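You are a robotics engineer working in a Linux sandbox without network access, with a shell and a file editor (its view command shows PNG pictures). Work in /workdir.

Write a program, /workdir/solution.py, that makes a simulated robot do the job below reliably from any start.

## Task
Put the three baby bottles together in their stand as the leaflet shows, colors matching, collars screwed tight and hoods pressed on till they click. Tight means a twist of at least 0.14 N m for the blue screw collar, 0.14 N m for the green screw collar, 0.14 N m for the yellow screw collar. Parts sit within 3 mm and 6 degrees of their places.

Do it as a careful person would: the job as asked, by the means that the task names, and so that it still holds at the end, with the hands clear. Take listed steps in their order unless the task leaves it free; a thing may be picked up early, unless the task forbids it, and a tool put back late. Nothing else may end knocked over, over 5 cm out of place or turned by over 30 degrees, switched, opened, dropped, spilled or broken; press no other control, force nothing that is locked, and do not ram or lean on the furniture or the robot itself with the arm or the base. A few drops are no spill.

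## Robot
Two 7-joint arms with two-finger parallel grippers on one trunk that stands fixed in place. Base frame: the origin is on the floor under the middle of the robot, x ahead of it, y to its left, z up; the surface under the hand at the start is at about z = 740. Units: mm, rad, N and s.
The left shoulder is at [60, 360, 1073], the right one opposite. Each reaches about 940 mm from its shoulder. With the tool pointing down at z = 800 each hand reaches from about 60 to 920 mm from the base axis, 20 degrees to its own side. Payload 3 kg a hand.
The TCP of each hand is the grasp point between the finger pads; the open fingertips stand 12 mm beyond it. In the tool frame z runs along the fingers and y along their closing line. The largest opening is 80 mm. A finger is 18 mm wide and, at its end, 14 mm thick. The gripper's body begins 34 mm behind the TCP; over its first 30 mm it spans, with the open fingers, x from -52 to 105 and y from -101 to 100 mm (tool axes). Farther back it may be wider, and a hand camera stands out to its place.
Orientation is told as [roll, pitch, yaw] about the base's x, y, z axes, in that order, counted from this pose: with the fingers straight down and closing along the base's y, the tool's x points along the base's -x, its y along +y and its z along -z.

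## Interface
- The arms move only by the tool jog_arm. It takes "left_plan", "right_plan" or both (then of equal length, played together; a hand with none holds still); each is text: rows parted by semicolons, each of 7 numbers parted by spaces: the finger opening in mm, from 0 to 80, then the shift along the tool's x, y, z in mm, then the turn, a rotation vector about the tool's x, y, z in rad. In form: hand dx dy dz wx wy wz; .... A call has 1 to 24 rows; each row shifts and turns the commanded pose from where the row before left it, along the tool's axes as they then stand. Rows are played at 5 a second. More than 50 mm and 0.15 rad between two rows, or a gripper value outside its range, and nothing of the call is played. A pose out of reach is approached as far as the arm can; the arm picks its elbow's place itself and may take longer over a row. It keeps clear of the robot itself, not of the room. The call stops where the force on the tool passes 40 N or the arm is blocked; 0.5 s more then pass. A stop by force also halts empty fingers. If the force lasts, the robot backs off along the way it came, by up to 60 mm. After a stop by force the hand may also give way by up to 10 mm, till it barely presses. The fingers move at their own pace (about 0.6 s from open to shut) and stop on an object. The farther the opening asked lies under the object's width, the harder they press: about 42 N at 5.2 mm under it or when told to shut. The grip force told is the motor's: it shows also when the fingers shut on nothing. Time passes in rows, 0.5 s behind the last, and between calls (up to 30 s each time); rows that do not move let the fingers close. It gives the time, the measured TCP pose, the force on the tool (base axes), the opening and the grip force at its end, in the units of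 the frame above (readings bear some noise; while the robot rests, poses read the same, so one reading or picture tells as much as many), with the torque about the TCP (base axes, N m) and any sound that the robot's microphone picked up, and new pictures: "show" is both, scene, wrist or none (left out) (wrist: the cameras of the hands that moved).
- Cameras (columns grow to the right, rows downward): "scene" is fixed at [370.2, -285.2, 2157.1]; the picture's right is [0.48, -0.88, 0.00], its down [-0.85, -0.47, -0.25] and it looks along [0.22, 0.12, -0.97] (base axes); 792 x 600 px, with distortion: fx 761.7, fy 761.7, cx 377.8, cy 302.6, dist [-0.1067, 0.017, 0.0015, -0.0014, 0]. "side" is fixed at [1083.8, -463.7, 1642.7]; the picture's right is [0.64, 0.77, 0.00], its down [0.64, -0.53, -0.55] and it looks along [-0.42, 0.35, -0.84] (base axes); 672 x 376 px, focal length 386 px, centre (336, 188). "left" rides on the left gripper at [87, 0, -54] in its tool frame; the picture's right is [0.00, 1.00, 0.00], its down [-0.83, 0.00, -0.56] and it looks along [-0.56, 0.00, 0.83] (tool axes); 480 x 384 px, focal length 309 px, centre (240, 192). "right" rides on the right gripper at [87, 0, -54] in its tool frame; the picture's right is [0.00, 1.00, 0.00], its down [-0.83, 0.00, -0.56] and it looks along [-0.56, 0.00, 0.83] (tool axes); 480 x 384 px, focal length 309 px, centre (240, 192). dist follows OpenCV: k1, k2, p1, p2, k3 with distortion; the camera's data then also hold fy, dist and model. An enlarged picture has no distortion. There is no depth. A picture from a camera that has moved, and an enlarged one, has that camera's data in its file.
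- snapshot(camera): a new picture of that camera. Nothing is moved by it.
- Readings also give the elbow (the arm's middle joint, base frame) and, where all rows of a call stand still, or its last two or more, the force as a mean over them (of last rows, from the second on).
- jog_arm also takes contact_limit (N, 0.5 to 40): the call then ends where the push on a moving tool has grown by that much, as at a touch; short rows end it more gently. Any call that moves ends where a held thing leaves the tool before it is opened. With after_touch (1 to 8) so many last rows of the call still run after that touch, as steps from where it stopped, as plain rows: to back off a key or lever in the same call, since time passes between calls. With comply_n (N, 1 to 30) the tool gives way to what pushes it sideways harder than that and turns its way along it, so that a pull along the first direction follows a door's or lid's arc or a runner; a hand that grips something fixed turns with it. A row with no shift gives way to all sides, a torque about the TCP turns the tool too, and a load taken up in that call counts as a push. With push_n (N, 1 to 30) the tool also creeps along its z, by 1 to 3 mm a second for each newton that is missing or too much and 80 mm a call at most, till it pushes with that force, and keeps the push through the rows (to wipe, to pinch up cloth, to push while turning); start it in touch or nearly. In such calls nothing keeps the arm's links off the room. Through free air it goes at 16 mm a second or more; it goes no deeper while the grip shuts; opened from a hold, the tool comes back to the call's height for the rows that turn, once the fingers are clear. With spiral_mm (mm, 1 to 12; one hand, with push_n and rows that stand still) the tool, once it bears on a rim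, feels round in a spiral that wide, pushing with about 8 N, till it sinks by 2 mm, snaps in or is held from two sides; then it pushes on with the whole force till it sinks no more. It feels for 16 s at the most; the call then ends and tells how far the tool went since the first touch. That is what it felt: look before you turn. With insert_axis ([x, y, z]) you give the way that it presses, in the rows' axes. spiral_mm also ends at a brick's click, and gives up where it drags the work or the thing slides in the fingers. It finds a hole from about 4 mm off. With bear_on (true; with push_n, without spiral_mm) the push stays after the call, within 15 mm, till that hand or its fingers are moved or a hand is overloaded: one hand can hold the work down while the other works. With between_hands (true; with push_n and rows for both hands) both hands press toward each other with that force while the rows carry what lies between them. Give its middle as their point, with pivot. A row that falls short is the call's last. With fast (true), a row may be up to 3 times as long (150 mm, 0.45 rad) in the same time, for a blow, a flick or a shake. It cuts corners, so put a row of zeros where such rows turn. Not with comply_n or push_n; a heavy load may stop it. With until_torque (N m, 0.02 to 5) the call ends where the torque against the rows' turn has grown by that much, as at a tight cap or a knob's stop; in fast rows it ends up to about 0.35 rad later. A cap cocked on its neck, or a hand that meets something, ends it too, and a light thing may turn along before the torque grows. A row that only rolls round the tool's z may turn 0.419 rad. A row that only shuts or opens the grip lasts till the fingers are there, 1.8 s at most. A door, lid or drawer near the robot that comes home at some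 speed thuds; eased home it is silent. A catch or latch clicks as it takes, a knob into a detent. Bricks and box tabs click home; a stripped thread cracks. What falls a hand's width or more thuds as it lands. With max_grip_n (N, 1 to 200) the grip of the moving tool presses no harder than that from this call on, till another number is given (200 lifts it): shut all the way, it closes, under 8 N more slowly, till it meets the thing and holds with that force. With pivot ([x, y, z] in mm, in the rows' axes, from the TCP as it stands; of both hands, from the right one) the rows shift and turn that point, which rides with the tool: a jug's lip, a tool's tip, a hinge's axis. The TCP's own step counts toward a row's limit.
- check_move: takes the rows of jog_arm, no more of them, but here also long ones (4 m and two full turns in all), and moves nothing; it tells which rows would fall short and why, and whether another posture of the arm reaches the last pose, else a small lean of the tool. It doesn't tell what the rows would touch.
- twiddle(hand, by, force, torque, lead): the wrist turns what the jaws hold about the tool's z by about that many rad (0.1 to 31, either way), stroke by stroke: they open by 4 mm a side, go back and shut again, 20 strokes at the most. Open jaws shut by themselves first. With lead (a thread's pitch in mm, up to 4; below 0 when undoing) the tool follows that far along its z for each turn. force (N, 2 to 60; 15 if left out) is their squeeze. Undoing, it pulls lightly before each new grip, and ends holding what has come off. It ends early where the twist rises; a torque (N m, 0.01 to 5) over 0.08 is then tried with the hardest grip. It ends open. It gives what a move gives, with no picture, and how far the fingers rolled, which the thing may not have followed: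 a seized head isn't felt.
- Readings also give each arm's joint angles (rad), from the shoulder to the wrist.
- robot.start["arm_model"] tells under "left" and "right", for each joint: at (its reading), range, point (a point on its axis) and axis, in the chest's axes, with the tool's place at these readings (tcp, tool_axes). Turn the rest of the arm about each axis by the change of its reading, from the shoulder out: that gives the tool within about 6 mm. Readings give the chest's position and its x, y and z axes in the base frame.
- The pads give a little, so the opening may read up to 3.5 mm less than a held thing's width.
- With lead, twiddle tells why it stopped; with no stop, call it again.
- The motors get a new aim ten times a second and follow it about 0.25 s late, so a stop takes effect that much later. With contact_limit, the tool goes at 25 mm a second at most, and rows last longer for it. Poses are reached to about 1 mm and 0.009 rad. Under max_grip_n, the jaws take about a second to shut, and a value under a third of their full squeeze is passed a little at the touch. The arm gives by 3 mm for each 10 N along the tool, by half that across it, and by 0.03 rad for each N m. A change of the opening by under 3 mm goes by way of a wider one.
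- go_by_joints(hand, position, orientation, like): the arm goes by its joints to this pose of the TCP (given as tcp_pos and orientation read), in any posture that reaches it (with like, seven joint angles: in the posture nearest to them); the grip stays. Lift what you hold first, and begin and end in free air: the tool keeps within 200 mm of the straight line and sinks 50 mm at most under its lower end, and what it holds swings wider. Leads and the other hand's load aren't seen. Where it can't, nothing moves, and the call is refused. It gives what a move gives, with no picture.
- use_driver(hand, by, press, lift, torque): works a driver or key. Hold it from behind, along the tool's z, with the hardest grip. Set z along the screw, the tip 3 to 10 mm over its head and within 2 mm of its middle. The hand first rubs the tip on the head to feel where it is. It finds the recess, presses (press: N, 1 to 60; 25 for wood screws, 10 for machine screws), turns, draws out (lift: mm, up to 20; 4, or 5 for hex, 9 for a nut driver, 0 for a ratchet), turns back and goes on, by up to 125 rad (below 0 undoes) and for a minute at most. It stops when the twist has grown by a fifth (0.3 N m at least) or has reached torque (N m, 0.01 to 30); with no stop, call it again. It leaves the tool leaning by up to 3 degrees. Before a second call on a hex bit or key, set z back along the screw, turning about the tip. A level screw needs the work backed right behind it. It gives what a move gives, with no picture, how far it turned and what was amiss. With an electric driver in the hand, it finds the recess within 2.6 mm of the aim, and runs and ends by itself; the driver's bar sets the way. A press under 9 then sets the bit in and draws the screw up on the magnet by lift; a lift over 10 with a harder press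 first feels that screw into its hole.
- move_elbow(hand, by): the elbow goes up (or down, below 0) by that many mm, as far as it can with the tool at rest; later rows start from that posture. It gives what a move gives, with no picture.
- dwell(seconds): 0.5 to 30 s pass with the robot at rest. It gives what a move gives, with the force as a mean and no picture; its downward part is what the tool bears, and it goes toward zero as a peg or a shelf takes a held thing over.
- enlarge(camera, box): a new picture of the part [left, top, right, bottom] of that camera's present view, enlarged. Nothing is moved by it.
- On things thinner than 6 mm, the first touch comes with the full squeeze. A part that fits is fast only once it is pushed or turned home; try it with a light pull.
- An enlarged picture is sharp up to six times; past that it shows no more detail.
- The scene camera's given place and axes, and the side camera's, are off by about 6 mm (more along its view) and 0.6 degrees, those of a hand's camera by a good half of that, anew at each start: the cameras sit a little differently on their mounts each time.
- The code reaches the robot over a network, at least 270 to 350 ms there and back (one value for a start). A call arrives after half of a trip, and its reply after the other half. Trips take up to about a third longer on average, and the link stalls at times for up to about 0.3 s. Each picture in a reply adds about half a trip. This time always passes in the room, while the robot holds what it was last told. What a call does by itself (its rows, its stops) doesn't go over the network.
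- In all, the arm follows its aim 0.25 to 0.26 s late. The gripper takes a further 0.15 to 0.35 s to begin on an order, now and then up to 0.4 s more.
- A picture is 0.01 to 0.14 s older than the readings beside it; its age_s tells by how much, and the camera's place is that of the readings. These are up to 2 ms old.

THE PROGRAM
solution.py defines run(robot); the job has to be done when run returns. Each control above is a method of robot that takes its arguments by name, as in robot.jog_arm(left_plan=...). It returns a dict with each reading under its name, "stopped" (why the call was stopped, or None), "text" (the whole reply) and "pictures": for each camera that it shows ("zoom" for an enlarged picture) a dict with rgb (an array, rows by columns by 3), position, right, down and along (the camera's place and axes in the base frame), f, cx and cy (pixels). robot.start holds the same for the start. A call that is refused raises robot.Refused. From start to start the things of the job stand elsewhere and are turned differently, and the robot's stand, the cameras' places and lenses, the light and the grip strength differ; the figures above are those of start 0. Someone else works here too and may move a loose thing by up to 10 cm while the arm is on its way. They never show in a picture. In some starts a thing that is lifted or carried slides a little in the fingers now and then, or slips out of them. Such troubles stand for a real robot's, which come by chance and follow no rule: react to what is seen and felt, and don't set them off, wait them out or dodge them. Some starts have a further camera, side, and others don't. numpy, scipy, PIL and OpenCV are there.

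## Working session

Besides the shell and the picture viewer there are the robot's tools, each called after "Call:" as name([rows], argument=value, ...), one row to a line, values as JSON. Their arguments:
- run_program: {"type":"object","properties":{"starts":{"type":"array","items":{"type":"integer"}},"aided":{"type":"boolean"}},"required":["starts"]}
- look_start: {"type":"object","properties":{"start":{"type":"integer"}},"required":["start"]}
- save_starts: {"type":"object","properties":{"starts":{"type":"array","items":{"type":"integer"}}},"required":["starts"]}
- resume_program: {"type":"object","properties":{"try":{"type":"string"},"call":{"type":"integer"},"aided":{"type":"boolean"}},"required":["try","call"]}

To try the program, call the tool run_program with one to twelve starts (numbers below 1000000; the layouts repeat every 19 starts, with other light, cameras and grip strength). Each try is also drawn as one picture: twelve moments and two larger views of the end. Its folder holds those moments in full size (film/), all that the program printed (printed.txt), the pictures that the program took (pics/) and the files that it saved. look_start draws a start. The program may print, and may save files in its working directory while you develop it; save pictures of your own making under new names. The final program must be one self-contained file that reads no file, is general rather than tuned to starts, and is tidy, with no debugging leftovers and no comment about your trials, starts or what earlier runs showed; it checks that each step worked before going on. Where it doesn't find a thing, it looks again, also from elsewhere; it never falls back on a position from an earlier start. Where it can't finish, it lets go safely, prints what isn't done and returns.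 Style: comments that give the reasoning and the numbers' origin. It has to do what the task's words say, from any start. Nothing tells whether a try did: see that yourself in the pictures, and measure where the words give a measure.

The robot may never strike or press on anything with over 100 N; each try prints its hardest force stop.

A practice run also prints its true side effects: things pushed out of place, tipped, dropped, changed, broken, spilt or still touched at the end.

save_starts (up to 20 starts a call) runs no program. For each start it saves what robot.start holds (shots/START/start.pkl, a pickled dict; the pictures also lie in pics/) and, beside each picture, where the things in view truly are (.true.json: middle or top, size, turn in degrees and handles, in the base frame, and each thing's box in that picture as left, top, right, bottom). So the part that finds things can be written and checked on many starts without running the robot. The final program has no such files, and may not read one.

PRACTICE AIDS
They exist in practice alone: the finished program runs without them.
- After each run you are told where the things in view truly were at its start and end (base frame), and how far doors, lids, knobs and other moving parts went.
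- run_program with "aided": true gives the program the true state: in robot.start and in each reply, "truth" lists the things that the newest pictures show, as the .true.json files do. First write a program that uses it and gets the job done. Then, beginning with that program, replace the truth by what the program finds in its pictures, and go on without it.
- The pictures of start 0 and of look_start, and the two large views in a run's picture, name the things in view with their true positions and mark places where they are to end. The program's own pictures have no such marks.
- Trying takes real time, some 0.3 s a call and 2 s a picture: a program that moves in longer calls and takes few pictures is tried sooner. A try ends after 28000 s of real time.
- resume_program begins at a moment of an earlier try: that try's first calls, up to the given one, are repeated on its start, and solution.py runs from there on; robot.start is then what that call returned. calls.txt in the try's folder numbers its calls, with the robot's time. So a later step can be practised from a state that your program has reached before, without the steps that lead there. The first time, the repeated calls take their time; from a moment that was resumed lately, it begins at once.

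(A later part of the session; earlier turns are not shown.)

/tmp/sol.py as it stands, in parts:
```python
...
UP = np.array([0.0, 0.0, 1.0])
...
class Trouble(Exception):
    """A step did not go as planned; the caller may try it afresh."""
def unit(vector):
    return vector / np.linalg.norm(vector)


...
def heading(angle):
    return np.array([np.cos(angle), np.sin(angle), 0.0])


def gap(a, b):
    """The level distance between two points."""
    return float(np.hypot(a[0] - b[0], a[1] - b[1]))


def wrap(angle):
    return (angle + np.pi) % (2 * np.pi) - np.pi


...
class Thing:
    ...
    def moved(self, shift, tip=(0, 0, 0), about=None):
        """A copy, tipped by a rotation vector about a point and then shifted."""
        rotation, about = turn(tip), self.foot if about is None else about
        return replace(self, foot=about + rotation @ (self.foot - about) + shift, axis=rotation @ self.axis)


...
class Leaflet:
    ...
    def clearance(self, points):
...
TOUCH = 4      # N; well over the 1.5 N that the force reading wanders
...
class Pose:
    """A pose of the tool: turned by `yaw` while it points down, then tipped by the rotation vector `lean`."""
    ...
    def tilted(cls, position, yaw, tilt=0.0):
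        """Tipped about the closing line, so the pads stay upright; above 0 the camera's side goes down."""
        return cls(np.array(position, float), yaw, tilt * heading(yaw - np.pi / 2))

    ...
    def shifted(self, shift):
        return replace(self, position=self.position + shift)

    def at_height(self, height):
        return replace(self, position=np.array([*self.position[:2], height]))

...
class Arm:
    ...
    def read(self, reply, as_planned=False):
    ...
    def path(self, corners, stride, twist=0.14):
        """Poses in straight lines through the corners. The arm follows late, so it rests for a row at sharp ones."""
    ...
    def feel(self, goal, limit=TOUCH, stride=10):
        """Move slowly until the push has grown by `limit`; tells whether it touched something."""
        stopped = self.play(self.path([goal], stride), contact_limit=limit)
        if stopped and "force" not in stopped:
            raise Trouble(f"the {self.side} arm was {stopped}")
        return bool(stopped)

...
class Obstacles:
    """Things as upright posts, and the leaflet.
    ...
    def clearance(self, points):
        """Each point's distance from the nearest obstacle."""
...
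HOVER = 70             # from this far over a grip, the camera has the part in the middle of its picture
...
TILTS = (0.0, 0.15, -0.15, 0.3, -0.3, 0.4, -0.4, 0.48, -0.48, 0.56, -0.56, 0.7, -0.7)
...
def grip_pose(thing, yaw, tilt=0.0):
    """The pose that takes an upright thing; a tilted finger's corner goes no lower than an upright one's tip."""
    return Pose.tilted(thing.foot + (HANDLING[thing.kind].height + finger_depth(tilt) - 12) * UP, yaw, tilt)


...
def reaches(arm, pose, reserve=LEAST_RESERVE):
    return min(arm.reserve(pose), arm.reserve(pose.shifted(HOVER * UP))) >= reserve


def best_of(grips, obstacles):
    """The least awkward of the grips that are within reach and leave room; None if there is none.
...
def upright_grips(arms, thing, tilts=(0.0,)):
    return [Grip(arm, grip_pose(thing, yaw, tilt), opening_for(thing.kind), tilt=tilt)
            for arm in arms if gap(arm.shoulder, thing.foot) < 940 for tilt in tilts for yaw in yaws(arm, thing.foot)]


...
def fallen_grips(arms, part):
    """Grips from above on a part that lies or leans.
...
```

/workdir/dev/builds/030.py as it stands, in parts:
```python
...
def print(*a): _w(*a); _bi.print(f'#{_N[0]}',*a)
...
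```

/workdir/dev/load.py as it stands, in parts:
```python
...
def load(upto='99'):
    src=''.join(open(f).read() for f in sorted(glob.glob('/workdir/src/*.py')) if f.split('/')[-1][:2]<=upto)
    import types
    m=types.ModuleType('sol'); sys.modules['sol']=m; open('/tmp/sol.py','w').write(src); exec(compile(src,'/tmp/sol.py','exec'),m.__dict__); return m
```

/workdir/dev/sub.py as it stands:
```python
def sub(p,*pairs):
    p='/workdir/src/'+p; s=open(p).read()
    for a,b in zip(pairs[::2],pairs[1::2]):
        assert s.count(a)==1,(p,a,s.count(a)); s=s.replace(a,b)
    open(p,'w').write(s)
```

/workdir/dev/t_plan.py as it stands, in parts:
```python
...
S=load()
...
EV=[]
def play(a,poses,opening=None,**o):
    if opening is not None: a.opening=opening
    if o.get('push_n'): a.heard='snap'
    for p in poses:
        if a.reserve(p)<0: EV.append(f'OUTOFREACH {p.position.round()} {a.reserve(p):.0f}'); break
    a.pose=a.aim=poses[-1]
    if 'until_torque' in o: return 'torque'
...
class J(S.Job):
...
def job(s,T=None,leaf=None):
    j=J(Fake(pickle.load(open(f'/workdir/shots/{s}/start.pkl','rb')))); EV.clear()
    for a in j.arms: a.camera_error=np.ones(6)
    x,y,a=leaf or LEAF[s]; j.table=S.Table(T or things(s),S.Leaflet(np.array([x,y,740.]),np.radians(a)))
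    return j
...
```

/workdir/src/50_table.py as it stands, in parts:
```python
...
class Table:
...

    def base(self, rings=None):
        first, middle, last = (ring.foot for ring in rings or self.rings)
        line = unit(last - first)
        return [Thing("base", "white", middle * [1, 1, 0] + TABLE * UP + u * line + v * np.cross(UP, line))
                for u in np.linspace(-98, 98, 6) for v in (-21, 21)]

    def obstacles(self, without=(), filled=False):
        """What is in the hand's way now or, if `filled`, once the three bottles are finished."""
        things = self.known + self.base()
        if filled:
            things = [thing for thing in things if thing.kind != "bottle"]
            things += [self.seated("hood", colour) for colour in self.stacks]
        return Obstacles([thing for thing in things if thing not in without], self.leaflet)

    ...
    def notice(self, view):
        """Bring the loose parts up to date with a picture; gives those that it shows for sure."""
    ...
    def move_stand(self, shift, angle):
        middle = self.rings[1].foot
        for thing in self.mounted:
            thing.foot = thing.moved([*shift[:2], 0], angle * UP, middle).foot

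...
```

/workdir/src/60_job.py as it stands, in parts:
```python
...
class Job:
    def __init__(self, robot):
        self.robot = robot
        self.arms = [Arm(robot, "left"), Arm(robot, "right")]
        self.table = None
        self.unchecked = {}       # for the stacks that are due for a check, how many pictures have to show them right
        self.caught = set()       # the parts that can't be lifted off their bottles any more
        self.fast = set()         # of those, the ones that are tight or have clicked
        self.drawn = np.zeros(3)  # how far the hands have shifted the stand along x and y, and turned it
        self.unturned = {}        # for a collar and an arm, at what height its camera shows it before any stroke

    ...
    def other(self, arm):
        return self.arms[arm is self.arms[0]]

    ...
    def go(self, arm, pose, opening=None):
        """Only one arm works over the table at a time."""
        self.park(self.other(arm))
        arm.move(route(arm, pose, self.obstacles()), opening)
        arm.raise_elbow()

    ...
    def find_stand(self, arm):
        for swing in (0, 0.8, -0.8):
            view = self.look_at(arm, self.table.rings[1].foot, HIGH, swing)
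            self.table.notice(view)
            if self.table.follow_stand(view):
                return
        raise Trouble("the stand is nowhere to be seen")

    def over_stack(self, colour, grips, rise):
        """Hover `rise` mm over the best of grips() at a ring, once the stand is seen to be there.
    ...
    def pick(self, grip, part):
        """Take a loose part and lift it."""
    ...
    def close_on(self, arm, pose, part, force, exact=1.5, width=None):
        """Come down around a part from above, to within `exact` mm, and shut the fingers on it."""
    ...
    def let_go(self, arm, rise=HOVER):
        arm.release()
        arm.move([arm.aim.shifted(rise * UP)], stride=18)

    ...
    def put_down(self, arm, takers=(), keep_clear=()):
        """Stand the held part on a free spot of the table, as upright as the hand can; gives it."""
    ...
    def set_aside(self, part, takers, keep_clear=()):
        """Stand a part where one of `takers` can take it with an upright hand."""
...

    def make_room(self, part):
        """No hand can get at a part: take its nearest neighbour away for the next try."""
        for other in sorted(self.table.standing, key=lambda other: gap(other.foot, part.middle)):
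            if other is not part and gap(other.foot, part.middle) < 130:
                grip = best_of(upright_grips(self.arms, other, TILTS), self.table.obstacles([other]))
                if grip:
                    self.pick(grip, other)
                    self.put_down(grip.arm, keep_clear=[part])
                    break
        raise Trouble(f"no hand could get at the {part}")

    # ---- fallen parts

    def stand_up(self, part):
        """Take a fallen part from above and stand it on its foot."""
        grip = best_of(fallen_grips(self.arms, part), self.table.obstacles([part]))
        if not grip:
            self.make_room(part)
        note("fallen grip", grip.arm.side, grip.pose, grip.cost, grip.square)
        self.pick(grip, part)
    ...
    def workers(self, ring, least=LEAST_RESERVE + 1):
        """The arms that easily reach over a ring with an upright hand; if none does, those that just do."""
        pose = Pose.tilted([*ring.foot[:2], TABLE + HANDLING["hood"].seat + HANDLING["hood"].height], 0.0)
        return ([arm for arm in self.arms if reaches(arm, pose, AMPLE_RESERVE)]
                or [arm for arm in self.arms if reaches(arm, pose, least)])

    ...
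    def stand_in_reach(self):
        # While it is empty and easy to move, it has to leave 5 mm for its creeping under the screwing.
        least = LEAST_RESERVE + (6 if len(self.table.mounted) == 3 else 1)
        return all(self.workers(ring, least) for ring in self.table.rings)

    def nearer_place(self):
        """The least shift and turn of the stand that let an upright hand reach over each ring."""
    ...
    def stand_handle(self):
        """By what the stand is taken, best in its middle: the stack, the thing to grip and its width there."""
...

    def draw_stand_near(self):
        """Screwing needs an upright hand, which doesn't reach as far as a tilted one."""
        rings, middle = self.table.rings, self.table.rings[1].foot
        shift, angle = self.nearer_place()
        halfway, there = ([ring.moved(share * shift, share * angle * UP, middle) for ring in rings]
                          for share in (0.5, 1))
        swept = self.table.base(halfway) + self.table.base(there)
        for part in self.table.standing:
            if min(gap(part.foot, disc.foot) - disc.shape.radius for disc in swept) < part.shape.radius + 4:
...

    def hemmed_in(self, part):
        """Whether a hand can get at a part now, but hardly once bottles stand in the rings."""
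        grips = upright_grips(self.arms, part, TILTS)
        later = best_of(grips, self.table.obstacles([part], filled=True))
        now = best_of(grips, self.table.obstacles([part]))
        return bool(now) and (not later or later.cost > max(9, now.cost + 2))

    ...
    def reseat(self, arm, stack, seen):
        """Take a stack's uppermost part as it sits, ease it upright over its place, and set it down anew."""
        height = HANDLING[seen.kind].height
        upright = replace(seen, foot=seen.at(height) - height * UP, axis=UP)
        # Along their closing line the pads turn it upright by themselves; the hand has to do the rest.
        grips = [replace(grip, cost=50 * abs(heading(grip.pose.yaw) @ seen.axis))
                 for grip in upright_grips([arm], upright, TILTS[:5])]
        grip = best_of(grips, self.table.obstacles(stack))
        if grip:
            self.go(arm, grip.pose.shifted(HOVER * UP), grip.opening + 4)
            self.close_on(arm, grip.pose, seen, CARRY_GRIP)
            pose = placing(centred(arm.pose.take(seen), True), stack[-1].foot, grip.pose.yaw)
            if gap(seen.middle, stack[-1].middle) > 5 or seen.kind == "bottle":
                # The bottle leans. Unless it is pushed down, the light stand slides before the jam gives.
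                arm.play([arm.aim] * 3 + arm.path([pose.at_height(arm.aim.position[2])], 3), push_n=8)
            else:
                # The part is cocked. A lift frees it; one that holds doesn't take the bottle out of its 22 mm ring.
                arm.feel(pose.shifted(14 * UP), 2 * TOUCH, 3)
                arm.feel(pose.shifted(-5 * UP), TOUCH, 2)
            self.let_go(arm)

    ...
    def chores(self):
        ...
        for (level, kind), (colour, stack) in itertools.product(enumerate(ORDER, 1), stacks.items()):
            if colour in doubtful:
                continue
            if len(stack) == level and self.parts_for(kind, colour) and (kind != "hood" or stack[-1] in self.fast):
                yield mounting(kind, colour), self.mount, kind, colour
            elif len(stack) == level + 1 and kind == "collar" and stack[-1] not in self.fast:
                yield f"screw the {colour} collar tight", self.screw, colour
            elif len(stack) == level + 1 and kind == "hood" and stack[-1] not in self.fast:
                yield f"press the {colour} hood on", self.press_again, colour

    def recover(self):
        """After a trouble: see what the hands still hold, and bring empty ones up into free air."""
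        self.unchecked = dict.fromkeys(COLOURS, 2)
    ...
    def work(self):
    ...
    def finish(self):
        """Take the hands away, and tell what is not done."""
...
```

Call:
run_program(starts=[3,12,15,16], aided=true)

```text
start 3: the program ran to its end; ended at 749 s after 362 calls; force stops 0; side effects: none; picture: runs/035_start3/film.png
truly, at the start (base frame, mm): baby bottle stand middle [707.0, -40.0, 754.0], turned -103.0 degrees; blue baby bottle middle [603.0, 140.0, 794.0], turned -56.0 degrees; bottle nipple middle [606.0, 322.0, 761.0], turned 21.0 degrees; green baby bottle middle [859.0, -379.0, 794.0], turned 58.0 degrees; bottle nipple middle [558.0, -255.0, 761.0], turned 164.0 degrees; yellow baby bottle middle [767.0, -239.0, 794.0], turned 143.0 degrees; bottle nipple middle [571.0, 32.0, 761.0], turned -174.0 degrees; blue screw collar middle [611.0, -490.0, 748.0], turned -70.0 degrees; blue bottle hood middle [718.0, 136.0, 762.0], turned 144.0 degrees; green screw collar middle [857.0, 211.0, 748.0], turned -177.0 degrees; green bottle hood middle [631.0, -349.0, 762.0], turned -10.0 degrees; yellow screw collar middle [587.0, -117.0, 748.0], turned -138.0 degrees; yellow bottle hood middle [745.0, 259.0, 762.0], turned -76.0 degrees; leaflet middle [938.0, -76.0, 873.0], turned -85.0 degrees
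truly, at the end (base frame, mm): baby bottle stand middle [706.0, -40.0, 754.0], turned -103.0 degrees; blue baby bottle middle [603.0, 140.0, 794.0], turned -56.0 degrees; bottle nipple middle [706.0, -40.0, 869.0], turned -18.0 degrees; green baby bottle middle [705.0, -40.0, 800.0], turned 73.0 degrees; bottle nipple middle [558.0, -255.0, 761.0], turned 164.0 degrees; yellow baby bottle middle [767.0, -239.0, 794.0], turned 143.0 degrees; bottle nipple middle [571.0, 32.0, 761.0], turned -174.0 degrees; blue screw collar middle [611.0, -490.0, 748.0], turned -70.0 degrees; blue bottle hood middle [718.0, 136.0, 762.0], turned 144.0 degrees; green screw collar middle [705.0, -40.0, 852.0], turned -146.0 degrees; green bottle hood middle [631.0, -349.0, 762.0], turned -10.0 degrees; yellow screw collar middle [587.0, -117.0, 748.0], turned -138.0 degrees; yellow bottle hood middle [745.0, 259.0, 762.0], turned -76.0 degrees
#69 EVENT [712, -46, 803, 10] -> green bottle [706, -40, 800] t0
#98 While trying to check the green bottle: the green bottle wasn't seen to sit in its place.
#127 While trying to check the green bottle: the green bottle wasn't seen to sit in its place.
#143 While trying to check the green bottle: the green bottle wasn't seen to sit in its place.
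#175 EVENT [704, -40, 800, 0] -> green bottle [695, -40, 805] t11
#194 While trying to check the green bottle: the nipple wasn't seen to sit in its place.
#311 EVENT [708, -41, 800, 1] -> green bottle [717, -39, 805] t14
#331 While trying to check the green bottle: the green collar wasn't seen to sit in its place.
#342 EVENT [705, -40, 800, 0] -> green bottle [698, -40, 803] t10
#343 EVENT [698, -40, 803, 10] -> green bottle [707, -40, 800] t0
#343 EVENT [689, -39, 854, 10] -> green collar [707, -40, 852] t0
#343 EVENT [686, -39, 871, 10] -> nipple [708, -40, 869] t0
#354 EVENT [707, -40, 800, 0] -> green bottle [716, -40, 804] t12
#355 EVENT [716, -40, 804, 12] -> green bottle [705, -40, 800] t0
#355 EVENT [727, -40, 855, 12] -> green collar [705, -40, 852] t0
#355 EVENT [731, -41, 871, 12] -> nipple [706, -40, 869] t0
#362 Not done: put the yellow bottle in its ring; put the blue bottle in its ring; put the hood on the green bottle; put the nipple on the yellow bottle; put the collar on the yellow bottle; put the hood on the yellow bottle; put the nipple on the blue bottle; put the collar on the blue bottle; put the hood on the blue bottle.
#362 cpu 57 wall 765

start 12: the program ran to its end; ended at 677 s after 338 calls; force stops 1, the hardest at 40 N; side effects: none; picture: runs/035_start12/film.png
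truly, at the start (base frame, mm): baby bottle stand middle [700.0, -180.0, 754.0], turned -90.0 degrees; blue baby bottle middle [749.0, 76.0, 794.0], turned 135.0 degrees; bottle nipple middle [612.0, -344.0, 761.0], turned -73.0 degrees; green baby bottle middle [803.0, -208.0, 794.0], turned -140.0 degrees; bottle nipple middle [800.0, -280.0, 761.0], turned -110.0 degrees; yellow baby bottle middle [589.0, -188.0, 794.0], turned -18.0 degrees; bottle nipple middle [669.0, 114.0, 761.0], turned -151.0 degrees; blue screw collar middle [720.0, -406.0, 748.0], turned -90.0 degrees; blue bottle hood middle [633.0, 301.0, 762.0], turned 148.0 degrees; green screw collar middle [572.0, 30.0, 748.0], turned -21.0 degrees; green bottle hood middle [733.0, -673.0, 762.0], turned 125.0 degrees; yellow screw collar middle [666.0, -4.0, 748.0], turned -172.0 degrees; yellow bottle hood middle [802.0, 165.0, 762.0], turned 119.0 degrees
truly, at the end (base frame, mm): baby bottle stand middle [709.0, -183.0, 754.0], turned -90.0 degrees; blue baby bottle middle [749.0, 76.0, 794.0], turned 135.0 degrees; bottle nipple middle [710.0, -182.0, 869.0], turned -84.0 degrees; green baby bottle middle [709.0, -183.0, 800.0], turned -154.0 degrees; bottle nipple middle [800.0, -280.0, 761.0], turned -110.0 degrees; yellow baby bottle middle [589.0, -188.0, 794.0], turned -18.0 degrees; bottle nipple middle [669.0, 114.0, 761.0], turned -151.0 degrees; blue screw collar middle [720.0, -406.0, 748.0], turned -90.0 degrees; blue bottle hood middle [633.0, 301.0, 762.0], turned 148.0 degrees; green screw collar middle [709.0, -183.0, 852.0], turned -61.0 degrees; green bottle hood middle [733.0, -673.0, 762.0], turned 125.0 degrees; yellow screw collar middle [666.0, -4.0, 748.0], turned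 -172.0 degrees; yellow bottle hood middle [802.0, 165.0, 762.0], turned 119.0 degrees
#67 While trying to check the green bottle: the green bottle wasn't seen to sit in its place.
#83 While trying to check the green bottle: the green bottle wasn't seen to sit in its place.
#111 While trying to check the green bottle: the green bottle wasn't seen to sit in its place.
#128 While trying to check the green bottle: the green bottle wasn't seen to sit in its place.
#157 While trying to check the green bottle: the green bottle wasn't seen to sit in its place.
#186 EVENT [706, -183, 800, 1] -> green bottle [715, -185, 804] t12
#187 EVENT [715, -185, 804, 12] -> green bottle [706, -183, 800] t0
#187 EVENT [729, -188, 872, 10] -> nipple [707, -183, 869] t0
#307 EVENT [694, -188, 854, 9] -> green collar [709, -183, 852] t0
#307 EVENT [692, -188, 871, 9] -> nipple [710, -182, 869] t0
#318 EVENT [709, -183, 800, 0] -> green bottle [717, -185, 803] t11
#319 EVENT [717, -185, 803, 11] -> green bottle [708, -183, 800] t0
#319 EVENT [726, -187, 855, 10] -> green collar [708, -183, 852] t0
#319 EVENT [729, -188, 871, 11] -> nipple [708, -182, 869] t0
#330 EVENT [708, -183, 800, 0] -> green bottle [701, -185, 803] t10
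#331 EVENT [701, -185, 803, 10] -> green bottle [709, -183, 800] t0
#331 EVENT [692, -187, 854, 10] -> green collar [709, -183, 852] t0
#331 EVENT [690, -187, 871, 10] -> nipple [710, -182, 869] t0
#338 Not done: put the blue bottle in its ring; put the yellow bottle in its ring; put the hood on the green bottle; put the nipple on the blue bottle; put the collar on the blue bottle; put the hood on the blue bottle; put the nipple on the yellow bottle; put the collar on the yellow bottle; put the hood on the yellow bottle.
#338 cpu 52 wall 685

start 15: the program ran to its end; ended at 646 s after 299 calls; force stops 0; side effects: none; picture: runs/035_start15/film.png
truly, at the start (base frame, mm): baby bottle stand middle [756.0, -77.0, 754.0], turned -96.0 degrees; blue baby bottle middle [553.0, 61.0, 794.0], turned -10.0 degrees; bottle nipple middle [640.0, 13.0, 761.0], turned 135.0 degrees; green baby bottle middle [644.0, -386.0, 794.0], turned -53.0 degrees; bottle nipple middle [551.0, -424.0, 761.0], turned 67.0 degrees; yellow baby bottle middle [604.0, -498.0, 794.0], turned -9.0 degrees; bottle nipple middle [796.0, -265.0, 761.0], turned -98.0 degrees; blue screw collar middle [742.0, -409.0, 748.0], turned 105.0 degrees; blue bottle hood middle [602.0, 300.0, 762.0], turned -77.0 degrees; green screw collar middle [559.0, -51.0, 748.0], turned -26.0 degrees; green bottle hood middle [729.0, -280.0, 762.0], turned 80.0 degrees; yellow screw collar middle [677.0, 153.0, 748.0], turned 85.0 degrees; yellow bottle hood middle [756.0, 324.0, 762.0], turned -76.0 degrees
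truly, at the end (base frame, mm): baby bottle stand middle [759.0, -77.0, 754.0], turned -96.0 degrees; blue baby bottle middle [553.0, 61.0, 794.0], turned -10.0 degrees; bottle nipple middle [640.0, 13.0, 761.0], turned 135.0 degrees; green baby bottle middle [759.0, -78.0, 800.0], turned -63.0 degrees; bottle nipple middle [546.0, -491.0, 761.0], turned 65.0 degrees; yellow baby bottle middle [604.0, -498.0, 794.0], turned -9.0 degrees; bottle nipple middle [758.0, -77.0, 869.0], turned -95.0 degrees; blue screw collar middle [742.0, -409.0, 748.0], turned 105.0 degrees; blue bottle hood middle [602.0, 300.0, 762.0], turned -77.0 degrees; green screw collar middle [759.0, -78.0, 852.0], turned -56.0 degrees; green bottle hood middle [729.0, -280.0, 762.0], turned 80.0 degrees; yellow screw collar middle [677.0, 153.0, 748.0], turned 85.0 degrees; yellow bottle hood middle [756.0, 324.0, 762.0], turned -76.0 degrees
#66 While trying to check the green bottle: the green bottle wasn't seen to sit in its place.
#106 While trying to check the green bottle: the green bottle wasn't seen to sit in its place.
#122 While trying to check the green bottle: the green bottle wasn't seen to sit in its place.
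#129 EVENT [551, -424, 761, 0] -> nipple [546, -491, 761] t0
#130 While trying to put the nipple on the green bottle: the nipple was not where it had been.
#157 EVENT [758, -77, 800, 0] -> green bottle [749, -72, 805] t12
#174 While trying to check the green bottle: the nipple wasn't seen to sit in its place.
#267 EVENT [759, -77, 800, 0] -> green bottle [765, -81, 803] t10
#268 EVENT [765, -81, 803, 10] -> green bottle [758, -77, 800] t0
#268 EVENT [773, -85, 854, 10] -> green collar [758, -77, 852] t0
#268 EVENT [775, -86, 871, 10] -> nipple [758, -77, 869] t0
#279 EVENT [758, -77, 800, 0] -> green bottle [751, -79, 803] t10
#280 EVENT [751, -79, 803, 10] -> green bottle [759, -78, 800] t0
#280 EVENT [743, -82, 855, 10] -> green collar [759, -78, 852] t0
#280 EVENT [740, -82, 871, 10] -> nipple [760, -77, 869] t0
#291 EVENT [759, -78, 800, 0] -> green bottle [766, -73, 804] t11
#292 EVENT [766, -73, 804, 11] -> green bottle [759, -78, 800] t0
#292 EVENT [775, -69, 855, 11] -> green collar [759, -78, 852] t0
#292 EVENT [777, -67, 872, 11] -> nipple [758, -77, 869] t0
#299 Not done: put the yellow bottle in its ring; put the blue bottle in its ring; put the hood on the green bottle; put the nipple on the yellow bottle; put the collar on the yellow bottle; put the hood on the yellow bottle; put the nipple on the blue bottle; put the collar on the blue bottle; put the hood on the blue bottle.
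#299 cpu 51 wall 642

start 16: the program ran to its end; ended at 727 s after 352 calls; force stops 0; side effects: none; picture: runs/035_start16/film.png
truly, at the start (base frame, mm): baby bottle stand middle [707.0, -30.0, 754.0], turned -95.0 degrees; blue baby bottle middle [742.0, 219.0, 794.0], turned 170.0 degrees; bottle nipple middle [560.0, 88.0, 761.0], turned -93.0 degrees; green baby bottle middle [627.0, -446.0, 794.0], turned 6.0 degrees; bottle nipple middle [691.0, -306.0, 761.0], turned 170.0 degrees; yellow baby bottle middle [796.0, -380.0, 794.0], turned 40.0 degrees; bottle nipple middle [679.0, 311.0, 761.0], turned 78.0 degrees; blue screw collar middle [711.0, -395.0, 748.0], turned -102.0 degrees; blue bottle hood middle [715.0, 474.0, 762.0], turned -72.0 degrees; green screw collar middle [628.0, 230.0, 748.0], turned 91.0 degrees; green bottle hood middle [583.0, -89.0, 762.0], turned 89.0 degrees; yellow screw collar middle [581.0, -9.0, 748.0], turned 64.0 degrees; yellow bottle hood middle [834.0, 273.0, 762.0], turned 172.0 degrees
truly, at the end (base frame, mm): baby bottle stand middle [711.0, -31.0, 754.0], turned -94.0 degrees; blue baby bottle middle [742.0, 219.0, 794.0], turned 170.0 degrees; bottle nipple middle [713.0, -31.0, 869.0], turned -112.0 degrees; green baby bottle middle [712.0, -31.0, 800.0], turned 32.0 degrees; bottle nipple middle [691.0, -306.0, 761.0], turned 170.0 degrees; yellow baby bottle middle [796.0, -380.0, 794.0], turned 40.0 degrees; bottle nipple middle [679.0, 311.0, 761.0], turned 78.0 degrees; blue screw collar middle [711.0, -395.0, 748.0], turned -102.0 degrees; blue bottle hood middle [715.0, 474.0, 762.0], turned -72.0 degrees; green screw collar middle [712.0, -31.0, 852.0], turned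 42.0 degrees; green bottle hood middle [583.0, -89.0, 762.0], turned 89.0 degrees; yellow screw collar middle [581.0, -9.0, 748.0], turned 64.0 degrees; yellow bottle hood middle [834.0, 273.0, 762.0], turned 172.0 degrees
#50 EVENT [702, -25, 803, 10] -> green bottle [707, -31, 800] t0
#78 While trying to check the green bottle: the green bottle wasn't seen to sit in its place.
#95 While trying to check the green bottle: the green bottle wasn't seen to sit in its place.
#126 While trying to put the nipple on the green bottle: the green bottle isn't seen in its ring.
#151 While trying to check the green bottle: the green bottle wasn't seen to sit in its place.
#167 While trying to check the green bottle: the green bottle wasn't seen to sit in its place.
#174 EVENT [594, 83, 761, 0] -> nipple [625, 156, 761] t0
#175 While trying to put the nipple on the green bottle: the nipple was not where it had been.
#203 EVENT [709, -30, 800, 1] -> green bottle [718, -28, 804] t12
#204 EVENT [718, -28, 804, 12] -> green bottle [709, -30, 800] t0
#204 EVENT [736, -23, 872, 20] -> nipple [710, -30, 869] t0
#303 EVENT [697, -22, 854, 9] -> green collar [711, -31, 852] t0
#303 EVENT [695, -20, 871, 9] -> nipple [711, -31, 869] t0
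#315 EVENT [711, -31, 800, 0] -> green bottle [722, -30, 806] t13
#316 EVENT [734, -28, 856, 13] -> green collar [723, -28, 854] t8
#316 EVENT [738, -28, 873, 13] -> nipple [725, -28, 871] t8
#333 While trying to check the green bottle: the green collar wasn't seen to sit in its place.
#345 EVENT [698, -37, 854, 9] -> green collar [712, -31, 852] t0
#345 EVENT [696, -38, 871, 9] -> nipple [713, -31, 869] t0
#352 Not done: put the blue bottle in its ring; put the yellow bottle in its ring; put the hood on the green bottle; put the nipple on the blue bottle; put the collar on the blue bottle; put the hood on the blue bottle; put the nipple on the yellow bottle; put the collar on the yellow bottle; put the hood on the yellow bottle.
#352 cpu 57 wall 738
```

```bash
cd /workdir; grep -n "STOP" runs/035_start12/full.txt | grep -v -e torque -e 'as much as was asked' | cut -c1-420; for s in 3 12 15 16; do echo == $s; grep -A1 -e 'reseat' runs/035_start$s/full.txt | grep -A1 push_n | cut -c1-250 | grep -v '^--'; done
```

```text
== 3
#95 t=212.8 reseat/check r n=8 {'push_n': 8} p=[702.4, -38.2, 836.0] o=[0.017, 0.019, 1.705] F=[-4.8, -2.1, 6.8] Tz=-0.02 w=47.5  
   T: green bottle [704, -39, 801] t5
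#124 t=270.1 reseat/check r n=8 {'push_n': 8} p=[714.4, -39.8, 834.7] o=[-0.016, -0.002, 1.382] F=[5.2, -0.8, 8.1] Tz=-0.04 w=49.6  
   T: bottle stand [706, -40, 754] t0 y-103 | green bottle [711, -40, 802] t7
#140 t=303.8 reseat/check r n=8 {'push_n': 8} p=[711.5, -38.9, 836.5] o=[-0.018, -0.009, 1.388] F=[4.8, -1.0, 7.4] Tz=-0.01 w=49.2  
   T: green bottle [709, -39, 802] t6
#191 t=410.9 reseat/check r n=12 {'push_n': 8} p=[704.3, -40.4, 875.2] o=[0.002, 0.004, 1.705] F=[-3.4, -0.9, 6.8] Tz=0.0 w=25.5  
   T: green bottle [706, -40, 800] t1 | nipple [703, -39, 871] t8
#328 t=686.0 reseat/check r n=11 {'push_n': 8} p=[710.5, -39.7, 859.9] o=[-0.022, -0.014, 1.689] F=[4.1, -0.3, 8.4] Tz=0.01 w=47.1  
   T: green bottle [708, -40, 801] t3 | green collar [711, -41, 853] t3 | nipple [713, -41, 870] t3
== 12
#64 t=151.8 reseat/check r n=8 {'push_n': 8} p=[697.3, -175.3, 835.6] o=[0.014, -0.005, 1.218] F=[-5.4, 1.7, 8.8] Tz=-0.02 w=48.6  
   T: green bottle [698, -177, 802] t5
#80 t=185.8 reseat/check r n=9 {'push_n': 8} p=[697.5, -176.3, 836.3] o=[0.002, -0.012, 1.077] F=[-6.4, 0.7, 8.3] Tz=-0.05 w=47.5  
   T: green bottle [699, -178, 801] t5
#108 t=239.9 reseat/check r n=8 {'push_n': 8} p=[709.7, -181.7, 835.0] o=[-0.016, -0.004, 1.356] F=[3.4, 0.3, 6.7] Tz=0.02 w=49.1  
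   T: green bottle [707, -181, 802] t7
#125 t=275.0 reseat/check r n=8 {'push_n': 8} p=[709.0, -179.5, 835.4] o=[-0.017, -0.01, 1.348] F=[4.7, -0.4, 5.9] Tz=0.02 w=49.3  
   T: green bottle [707, -180, 802] t6
#154 t=332.7 reseat/check r n=8 {'push_n': 8} p=[698.5, -176.2, 835.9] o=[0.026, 0.002, 1.073] F=[-5.4, 1.6, 7.0] Tz=0.0 w=47.9  
   T: green bottle [701, -177, 802] t7
== 15
#63 t=152.2 reseat/check r n=9 {'push_n': 8} p=[761.4, -77.8, 835.3] o=[-0.015, -0.007, 1.312] F=[4.5, -1.8, 7.8] Tz=-0.03 w=48.7  
   T: green bottle [760, -78, 801] t4
#103 t=241.1 reseat/check r n=8 {'push_n': 8} p=[761.7, -81.5, 835.2] o=[-0.012, 0.009, 0.851] F=[2.7, -3.1, 6.4] Tz=-0.01 w=48.8  
   T: green bottle [760, -80, 802] t6
#119 t=276.5 reseat/check r n=8 {'push_n': 8} p=[762.8, -81.9, 835.2] o=[-0.014, -0.015, 0.696] F=[4.1, -4.0, 6.9] Tz=-0.01 w=48.9  
   T: green bottle [761, -80, 802] t6
#171 t=392.0 reseat/check r n=11 {'push_n': 8} p=[758.7, -75.4, 874.1] o=[0.004, -0.004, 0.738] F=[-1.9, 0.3, 7.9] Tz=0.02 w=25.9  
   T: green bottle [759, -78, 800] t1 | nipple [757, -75, 871] t9
== 16
#75 t=173.5 reseat/check r n=8 {'push_n': 8} p=[713.2, -26.4, 835.1] o=[-0.017, -0.007, 1.552] F=[2.4, -1.3, 8.8] Tz=0.02 w=48.4  
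   T: green bottle [711, -28, 802] t6
#92 t=208.6 reseat/check r n=8 {'push_n': 8} p=[713.5, -27.0, 835.6] o=[-0.019, 0.001, 1.7] F=[3.9, 0.2, 8.0] Tz=0.0 w=49.1  
   T: green bottle [711, -28, 802] t6
#148 t=330.5 reseat/check r n=9 {'push_n': 8} p=[700.6, -22.4, 836.6] o=[0.019, -0.019, 1.715] F=[-6.6, -3.0, 7.7] Tz=-0.07 w=48.4  
   T: green bottle [703, -25, 802] t8
#164 t=364.5 reseat/check r n=9 {'push_n': 8} p=[702.2, -26.7, 835.9] o=[0.014, 0.005, 1.126] F=[-4.0, 0.5, 5.8] Tz=-0.03 w=48.6  
   T: bottle stand [709, -30, 754] t0 y-94 | green bottle [705, -27, 802] t7
#330 t=686.8 reseat/check r n=10 {'push_n': 8} p=[714.1, -29.8, 860.3] o=[-0.024, -0.005, 1.697] F=[3.6, 0.1, 6.7] Tz=0.01 w=46.8  
   T: green bottle [713, -30, 801] t2 | green collar [714, -30, 853] t2 | nipple [716, -30, 869] t2
```

```bash
cd /workdir; grep -n "STOP" runs/035_start12/full.txt | grep -v -e 'torque against' | cut -c1-420; grep -n -i "40 N\|force" runs/035_start12/calls.txt | grep -v contact_force | head
```

```text
76:#41 t=106.2 feel/lower r n=8 {'contact_limit': 3} p=[699.7, -179.7, 831.5] o=[-0.004, -0.002, 0.31] F=[-0.4, -0.5, -0.6] Tz=0.01 w=48.9  STOP stopped in row 3 (right hand): the force on the tool changed by as much as was asked; the commanded pose now lies on the row's line, as far along as the tool got
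321:#177 t=378.4 feel/lower r n=8 {'contact_limit': 3} p=[705.7, -183.7, 870.5] o=[-0.012, -0.022, 0.295] F=[-0.1, -0.2, 1.6] Tz=0.01 w=25.5  STOP stopped in row 5 (right hand): the force on the tool changed by as much as was asked; the commanded pose now lies on the row's line, as far along as the tool got
381:#207 t=438.4 feel/lower r n=8 {'contact_limit': 3} p=[707.9, -182.3, 864.6] o=[0.002, -0.005, 0.31] F=[0.1, -0.2, 0.0] Tz=0.0 w=47.1  STOP stopped in row 4 (right hand): the force on the tool changed by as much as was asked; the commanded pose now lies on the row's line, as far along as the tool got
454:#259 t=539.9 screw/work r n=22 {'push_n': 28, 'until_torque': 0.24} p=[711.0, -181.5, 868.0] o=[0.004, -0.004, 0.712] F=[-2.2, -0.5, 3.9] Tz=0.03 w=41.1  STOP stopped in row 9 (right hand): the torque grew by the amount asked; the commanded pose is now the measured one
472:#271 t=560.5 screw/work r n=22 {'push_n': 28, 'until_torque': 0.24} p=[711.3, -181.2, 867.7] o=[0.007, -0.009, 1.225] F=[-1.9, -0.1, 5.0] Tz=0.02 w=41.3 ['stops so far: 1, the hardest at 40 N'] STOP stopped in row 3 (right hand): the force on the tool passed its limit at 40 N (the readings are from after the stop); the commanded pose is now the measured one
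489:#283 t=580.8 screw/work r n=22 {'push_n': 28, 'until_torque': 0.24} p=[711.9, -182.0, 868.8] o=[-0.009, 0.002, 1.332] F=[-2.4, -1.1, 4.8] Tz=0.01 w=40.4 ['stops so far: 1, the hardest at 40 N'] STOP stopped in row 2 (right hand): the torque grew by the amount asked; the commanded pose is now the measured one
505:#295 t=601.2 screw/work r n=22 {'push_n': 28, 'until_torque': 0.24} p=[711.0, -182.9, 867.8] o=[0.007, 0.0, 1.314] F=[-1.7, -0.9, 3.3] Tz=-0.03 w=39.9 ['stops so far: 1, the hardest at 40 N'] STOP stopped in row 3 (right hand): the torque grew by the amount asked; the commanded pose is now the measured one
```

```bash
cd /workdir/dev; python3 - <<'EOF'
from sub import sub
s=open('/workdir/src/60_job.py').read()
a=s.index('    def make_room(self, part):'); b=s.index('    # ---- fallen parts')
old_make=s[a:b]
a=s.index('    def draw_stand_near(self):'); b=s.index('    def hemmed_in(self, part):')
old_draw=s[a:b]
sub('60_job.py',
old_make,
'''    def any_grip(self, part):
        """The best grip on a standing part as things are, by either hand and however tilted; None if there is none."""
        return best_of(upright_grips(self.arms, part, TILTS), self.table.obstacles([part]))

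    def make_room(self, part):
        """No hand can get at a part: move the stand aside, or else the nearest other part, for the next try."""
        grips = upright_grips(self.arms, part, TILTS) if part.stands else list(fallen_grips(self.arms, part))
        neighbours = sorted((other for other in self.table.standing if other is not part),
                            key=lambda other: gap(other.foot, part.middle))
        if not best_of(grips, self.table.obstacles(self.table.loose)):
            self.aside += self.shift_stand(self.way_aside(grips))
        elif other := next((other for other in neighbours if gap(other.foot, part.middle) < 130
                            and self.any_grip(other)), None):
            grip = self.any_grip(other)
            self.pick(grip, other)
            self.put_down(grip.arm, keep_clear=[part])
        raise Trouble(f"no hand could get at the {part}")

''',
old_draw,
'''    def way_aside(self, grips):
        """The shift of the stand that best frees one of the grips; it has to stay on the table and within reach."""
        options = []
        for distance, direction in itertools.product((30, 60, 100), range(8)):
            shift = distance * heading(direction * np.pi / 4)
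            there = [thing.moved(shift) for thing in self.table.mounted + self.table.base()]
            crossed = self.table.in_the_way(shift, 0.0)
            if (all(self.workers(ring.moved(shift)) for ring in self.table.rings) and self.table.bears(there)
                    and all(other.stands and self.any_grip(other) for other in crossed)):
                if grip := best_of(grips, Obstacles(there, self.table.leaflet)):
                    options.append((grip.cost + distance / 10 + 3 * len(crossed), shift))
        if not options:
            raise Trouble("the part is out of reach")
        return min(options, key=lambda option: option[0])[1]

    def shift_stand(self, shift, angle=0.0):
        """Slide the stand over the table, and turn it about its middle; gives how far it was seen to go."""
        rings, middle = self.table.rings, self.table.rings[1].foot
        passed = [ring.moved(share * shift, share * angle * UP, middle) for ring in rings for share in (0.5, 1)]
        for part in self.table.in_the_way(shift, angle):
            if part.stands:
                self.set_aside(part, self.arms, passed)
        stack, handle, width = self.stand_handle()
        way = handle.moved(shift, angle * UP, middle).foot - handle.foot

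        def grips():
            # Pulled across the closing line, a bottle swings between the pads and leaves the stand behind.
            return [replace(grip, cost=0 if handle.kind == "ring" else 40 * abs(heading(grip.pose.yaw) @ unit(way)))
                    for grip in upright_grips(self.arms, handle, TILTS) if reaches(grip.arm, grip.pose.shifted(way))]

        grip, view = self.over_stack(stack[0].colour, grips, HOVER)
        self.table.notice(view)
        if gap(middle, rings[1].foot) > 10:
            raise Trouble("the stand was not where it had been")
        arm, start = grip.arm, grip_pose(handle, grip.pose.yaw, grip.tilt)
        self.unchecked[stack[0].colour] = 1
        before = self.table.stand_place
        self.close_on(arm, start, handle, 200, width=width)
        arm.feel(Pose.tilted(arm.aim.position + way, start.yaw + angle, grip.tilt), 2 * TOUCH, 4)
        share = gap(arm.pose.position, start.position) / max(np.linalg.norm(way), 1)
        self.table.move_stand(share * shift, share * angle)
        self.let_go(arm)
        self.find_stand(arm)
        change = self.table.stand_place - before
        self.drawn += [*change[:2], wrap(change[2])]
        return change * [1, 1, 0]

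    def draw_stand_near(self):
        """Screwing needs an upright hand, which doesn't reach as far as a tilted one."""
        self.shift_stand(*self.nearer_place())
        if not self.stand_in_reach():
            raise Trouble("the stand is still too far away")

    def put_stand_back(self):
        self.aside += self.shift_stand(-self.aside)

''',
'''        self.unturned = {} ''','''        self.aside = np.zeros(3)  # of that shift, what only served to get at a part
        self.unturned = {} ''',
'''        grips = upright_grips(self.arms, part, TILTS)
        later = best_of(grips, self.table.obstacles([part], filled=True))
        now = best_of(grips, self.table.obstacles([part]))
''','''        now = self.any_grip(part)
        later = best_of(upright_grips(self.arms, part, TILTS), self.table.obstacles([part], filled=True))
''',
'''                yield f"press the {colour} hood on", self.press_again, colour
''','''                yield f"press the {colour} hood on", self.press_again, colour
        if np.linalg.norm(self.aside) > 15 and not self.table.loose:
            yield "put the stand back", self.put_stand_back
''',
'''                # The bottle leans. Unless it is pushed down, the light stand slides before the jam gives.
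                arm.play([arm.aim] * 3 + arm.path([pose.at_height(arm.aim.position[2])], 3), push_n=8)
''','''                # The bottle leans. Unless it is pushed down, the light stand slides before the jam gives.
                # The pads, the joints and the ring take up a third of the way.
                beyond = pose.shifted((pose.position - arm.pose.position) / 3).at_height(arm.aim.position[2])
                arm.play([arm.aim] * 3 + arm.path([beyond], 3), push_n=8)
''')
sub('50_table.py',
'''    def obstacles(self, without=(), filled=False):''',
'''    def in_the_way(self, shift, angle):
        """The loose parts that the stand would run into if it were shifted and turned."""
        swept = [disc.moved(share * shift, share * angle * UP, self.rings[1].foot)
                 for disc in self.base() for share in (0.5, 1)]
        return [part for part in self.loose if not part.lost
                and min(gap(part.middle, disc.foot) - disc.shape.radius for disc in swept) < part.footprint + 4]

    def bears(self, things):
        """Whether the things would stand on the table, and clear of the leaflet."""
        return all(cv2.pointPolygonTest(self.top, tuple(thing.foot[:2]), True) > -5
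                   and not (self.leaflet and self.leaflet.clearance(thing.foot) < thing.shape.radius + 10)
                   for thing in things)

    def obstacles(self, without=(), filled=False):''',
'''    def base(self, rings=None):
        first, middle, last = (ring.foot for ring in rings or self.rings)''','''    def base(self):
        first, middle, last = (ring.foot for ring in self.rings)''')
EOF
grep -n "base(" ../src/*.py
cat > t_mc3.py <<'EOF'
# offline: whole job with a part moved behind the stand just before it is fetched
import t_plan as P, sys, collections, pickle, itertools, time
from t_plan import S, np, replace, EV
b=pickle.load(open('/tmp/bad1.pkl','rb'))+pickle.load(open('/tmp/bad2.pkl','rb'))
P.J.recover=lambda s: setattr(s,'unchecked',dict.fromkeys(S.COLOURS,1))
for n,(s,kind,r,xy,d) in enumerate([x for x in b if x[2]=='stand']):
    if n%2!=int(sys.argv[1]): continue
    j=P.job(s); T=j.table; t0=time.time()
    fetch=j.fetch; st={}
    def f2(k,c):
        if k==kind and not st:
            parts=[p for p in T.loose if p.kind==kind]; p=min(parts,key=lambda p:S.gap(p.foot,xy)); p.foot=np.array([*xy,740.]); st[0]=1; EV.clear()
            if any(S.gap(o.foot,p.foot)<40 for o in T.loose if o is not p): EV.append('OVERLAP')
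        return fetch(k,c)
    j.fetch=f2
    j.work(); j.finish()
    print(s,kind,xy,f'{time.time()-t0:.0f}s','; '.join(dict.fromkeys(e.replace('While trying to ','')[:70] for e in EV if 'room' not in e or ' t0.00' not in e)),flush=True)
EOF
(timeout 2000 python3 t_mc3.py 0 > /tmp/mc3a.txt 2>&1 &) ; (timeout 2000 python3 t_mc3.py 1 > /tmp/mc3b.txt 2>&1 &); sleep 400; cat /tmp/mc3a.txt /tmp/mc3b.txt
```

```text
../src/50_table.py:26:        self.top = cv2.convexHull(np.float32([thing.foot[:2] for thing in self.loose + self.base()]))
../src/50_table.py:50:    def base(self):
../src/50_table.py:59:                 for disc in self.base() for share in (0.5, 1)]
../src/50_table.py:71:        things = self.known + self.base()
../src/60_job.py:426:            there = [thing.moved(shift) for thing in self.table.mounted + self.table.base()]
1 nipple [840.0, -56.0] 19s STAND [-71.  71.] 0.00; put the nipple on the yellow bottle: no hand could get at the nipple.; aNr t0.48 room15; aN->788,-84; STAND [ 71. -71.] 0.00
2 nipple [871.0, -69.0] 23s yC->634,-112; STAND [-71.  71.] 0.00; put the nipple on the green bottle: no hand could get at the nipple.; aNr t0.48 room13; aN->802,-126; bC->606,84; yHl t0.15 room15; yH->816,182; STAND [ 71. -71.] 0.00
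2 hood [885.0, 93.0] 25s STAND [ -0. -30.] 0.00; put the hood on the yellow bottle: no hand could get at the yellow hoo; yHl t0.56 room14; yH->676,112; STAND [-0. 30.] 0.00
7 nipple [914.0, -215.0] 40s put the nipple on the yellow bottle: the part is out of reach.; gC->732,28; bH->690,98; Not done: put the nipple on the yellow bottle; put the collar on the y
7 collar [835.0, -46.0] 28s STAND [  -0. -100.] 0.00; put the collar on the green bottle: no hand could get at the green col; gCr t0.56 room21; gC->774,-56; bH->690,98; yH->690,98; STAND [ -0. 100.] 0.00
11 nipple [865.0, 58.0] 24s gC->774,-308; gBr t0.15 room2; STAND [  -0. -100.] 0.00; put the nipple on the yellow bottle: no hand could get at the nipple.; aNl t0.48 room14; aN->690,70; STAND [ -0. 100.] 0.00
11 collar [886.0, -66.0] 58s bC->634,-154; STAND [  0. 100.] 0.00; put the collar on the green bottle: no hand could get at the green col; gCr t0.70 room13; gC->676,-112; put the hood on the blue bottle: no hand can get at the stand.; gH->634,-154; Not done: put the hood on the blue bottle.
11 collar [884.0, -131.0] 24s bC->634,-154; STAND [ 0. 60.] 0.00; put the collar on the green bottle: no hand could get at the green col; gCr t0.48 room15; gC->648,-126; gH->634,-154; STAND [ -0. -60.] 0.00
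13 nipple [800.0, -1.0] 23s gC->606,294; STAND [-71.  71.] 0.00; put the nipple on the yellow bottle: no hand could get at the nipple.; aNr t0.30 room13; aN->760,-28; STAND [ 71. -71.] 0.00
14 collar [824.0, -42.0] 65s gC->662,126; put the collar on the yellow bottle: the part is out of reach.; Not done: put the collar on the yellow bottle; put the hood on the yel
14 collar [878.0, -162.0] 18s gC->662,126; yBr t0.15 room2; STAND [  0. 100.] 0.00; put the collar on the yellow bottle: no hand could get at the yellow c; yCr t0.40 room15; yC->816,-182; STAND [  -0. -100.] 0.00
1 nipple [834.0, -36.0] 20s STAND [-71.  71.] 0.00; put the nipple on the yellow bottle: no hand could get at the nipple.; aNr t0.48 room15; aN->774,-56; STAND [ 71. -71.] 0.00
2 nipple [825.0, -102.0] 16s STAND [-42.  42.] 0.00; put the nipple on the green bottle: no hand could get at the nipple.; aNr t0.15 room14; aN->802,-154; bC->620,56; yHl t0.15 room15; yH->816,182; STAND [ 42. -42.] 0.00
7 nipple [867.0, -142.0] 23s STAND [-42.  42.] 0.00; put the nipple on the yellow bottle: no hand could get at the nipple.; aNr t0.48 room14; aN->816,-182; gC->718,42; yH->690,98; STAND [ 42. -42.] 0.00
7 nipple [883.0, -237.0] 24s STAND [-42.  42.] 0.00; put the nipple on the yellow bottle: no hand could get at the nipple.; aNr t0.40 room11; aN->830,-252; gC->718,42; yH->690,98; STAND [ 42. -42.] 0.00
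11 nipple [888.0, 69.0] 28s gC->774,-308; gBr t0.15 room2; STAND [  -0. -100.] 0.00; put the nipple on the yellow bottle: no hand could get at the nipple.; aNl t0.70 room9; aN->690,84; STAND [ -0. 100.] 0.00
11 nipple [872.0, 40.0] 28s gC->774,-308; gBr t0.15 room2; STAND [  -0. -100.] 0.00; put the nipple on the yellow bottle: no hand could get at the nipple.; aNl t0.70 room12; aN->690,84; STAND [ -0. 100.] 0.00
11 collar [879.0, -153.0] 21s bC->634,-154; STAND [ 0. 30.] 0.00; put the collar on the green bottle: no hand could get at the green col; gCr t0.48 room15; gC->802,-168; STAND [ -0. -30.] 0.00
11 hood [905.0, 133.0] 38s put the hood on the blue bottle: no hand can get at the stand.; Not done: put the hood on the blue bottle.
13 nipple [841.0, 96.0] 30s STAND [-30.   0.] 0.00; put the nipple on the yellow bottle: no hand could get at the nipple.; Not done: put the nipple on the yellow bottle; put the collar on the y
14 collar [850.0, -41.0] 63s gC->662,126; put the collar on the yellow bottle: the part is out of reach.; Not done: put the collar on the yellow bottle; put the hood on the yel
18 nipple [813.0, -52.0] 30s STAND [-42.  42.] 0.00; put the nipple on the yellow bottle: no hand could get at the nipple.; aNr t0.15 room14; aN->802,-126; bC->648,-126; yCr t0.15 room46; yC->830,-336; bHl t0.30 room13; bH->830,378; STAND [ 42. -42.] 0.00
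2 nipple [857.0, 40.0] 26s gBr t0.15 room9; STAND [  -0. -100.] 0.00; put the nipple on the green bottle: no hand could get at the nipple.; aNl t0.48 room11; aN->704,56; aN->662,126; bH->634,154; yHl t0.15 room46; yH->690,98; STAND [ -0. 100.] 0.00
2 nipple [901.0, -92.0] 52s put the nipple on the green bottle: the part is out of reach.; put the nipple on the yellow bottle: the part is out of reach.; bC->634,0; Not done: put the nipple on the green bottle; put the nipple on the ye
```

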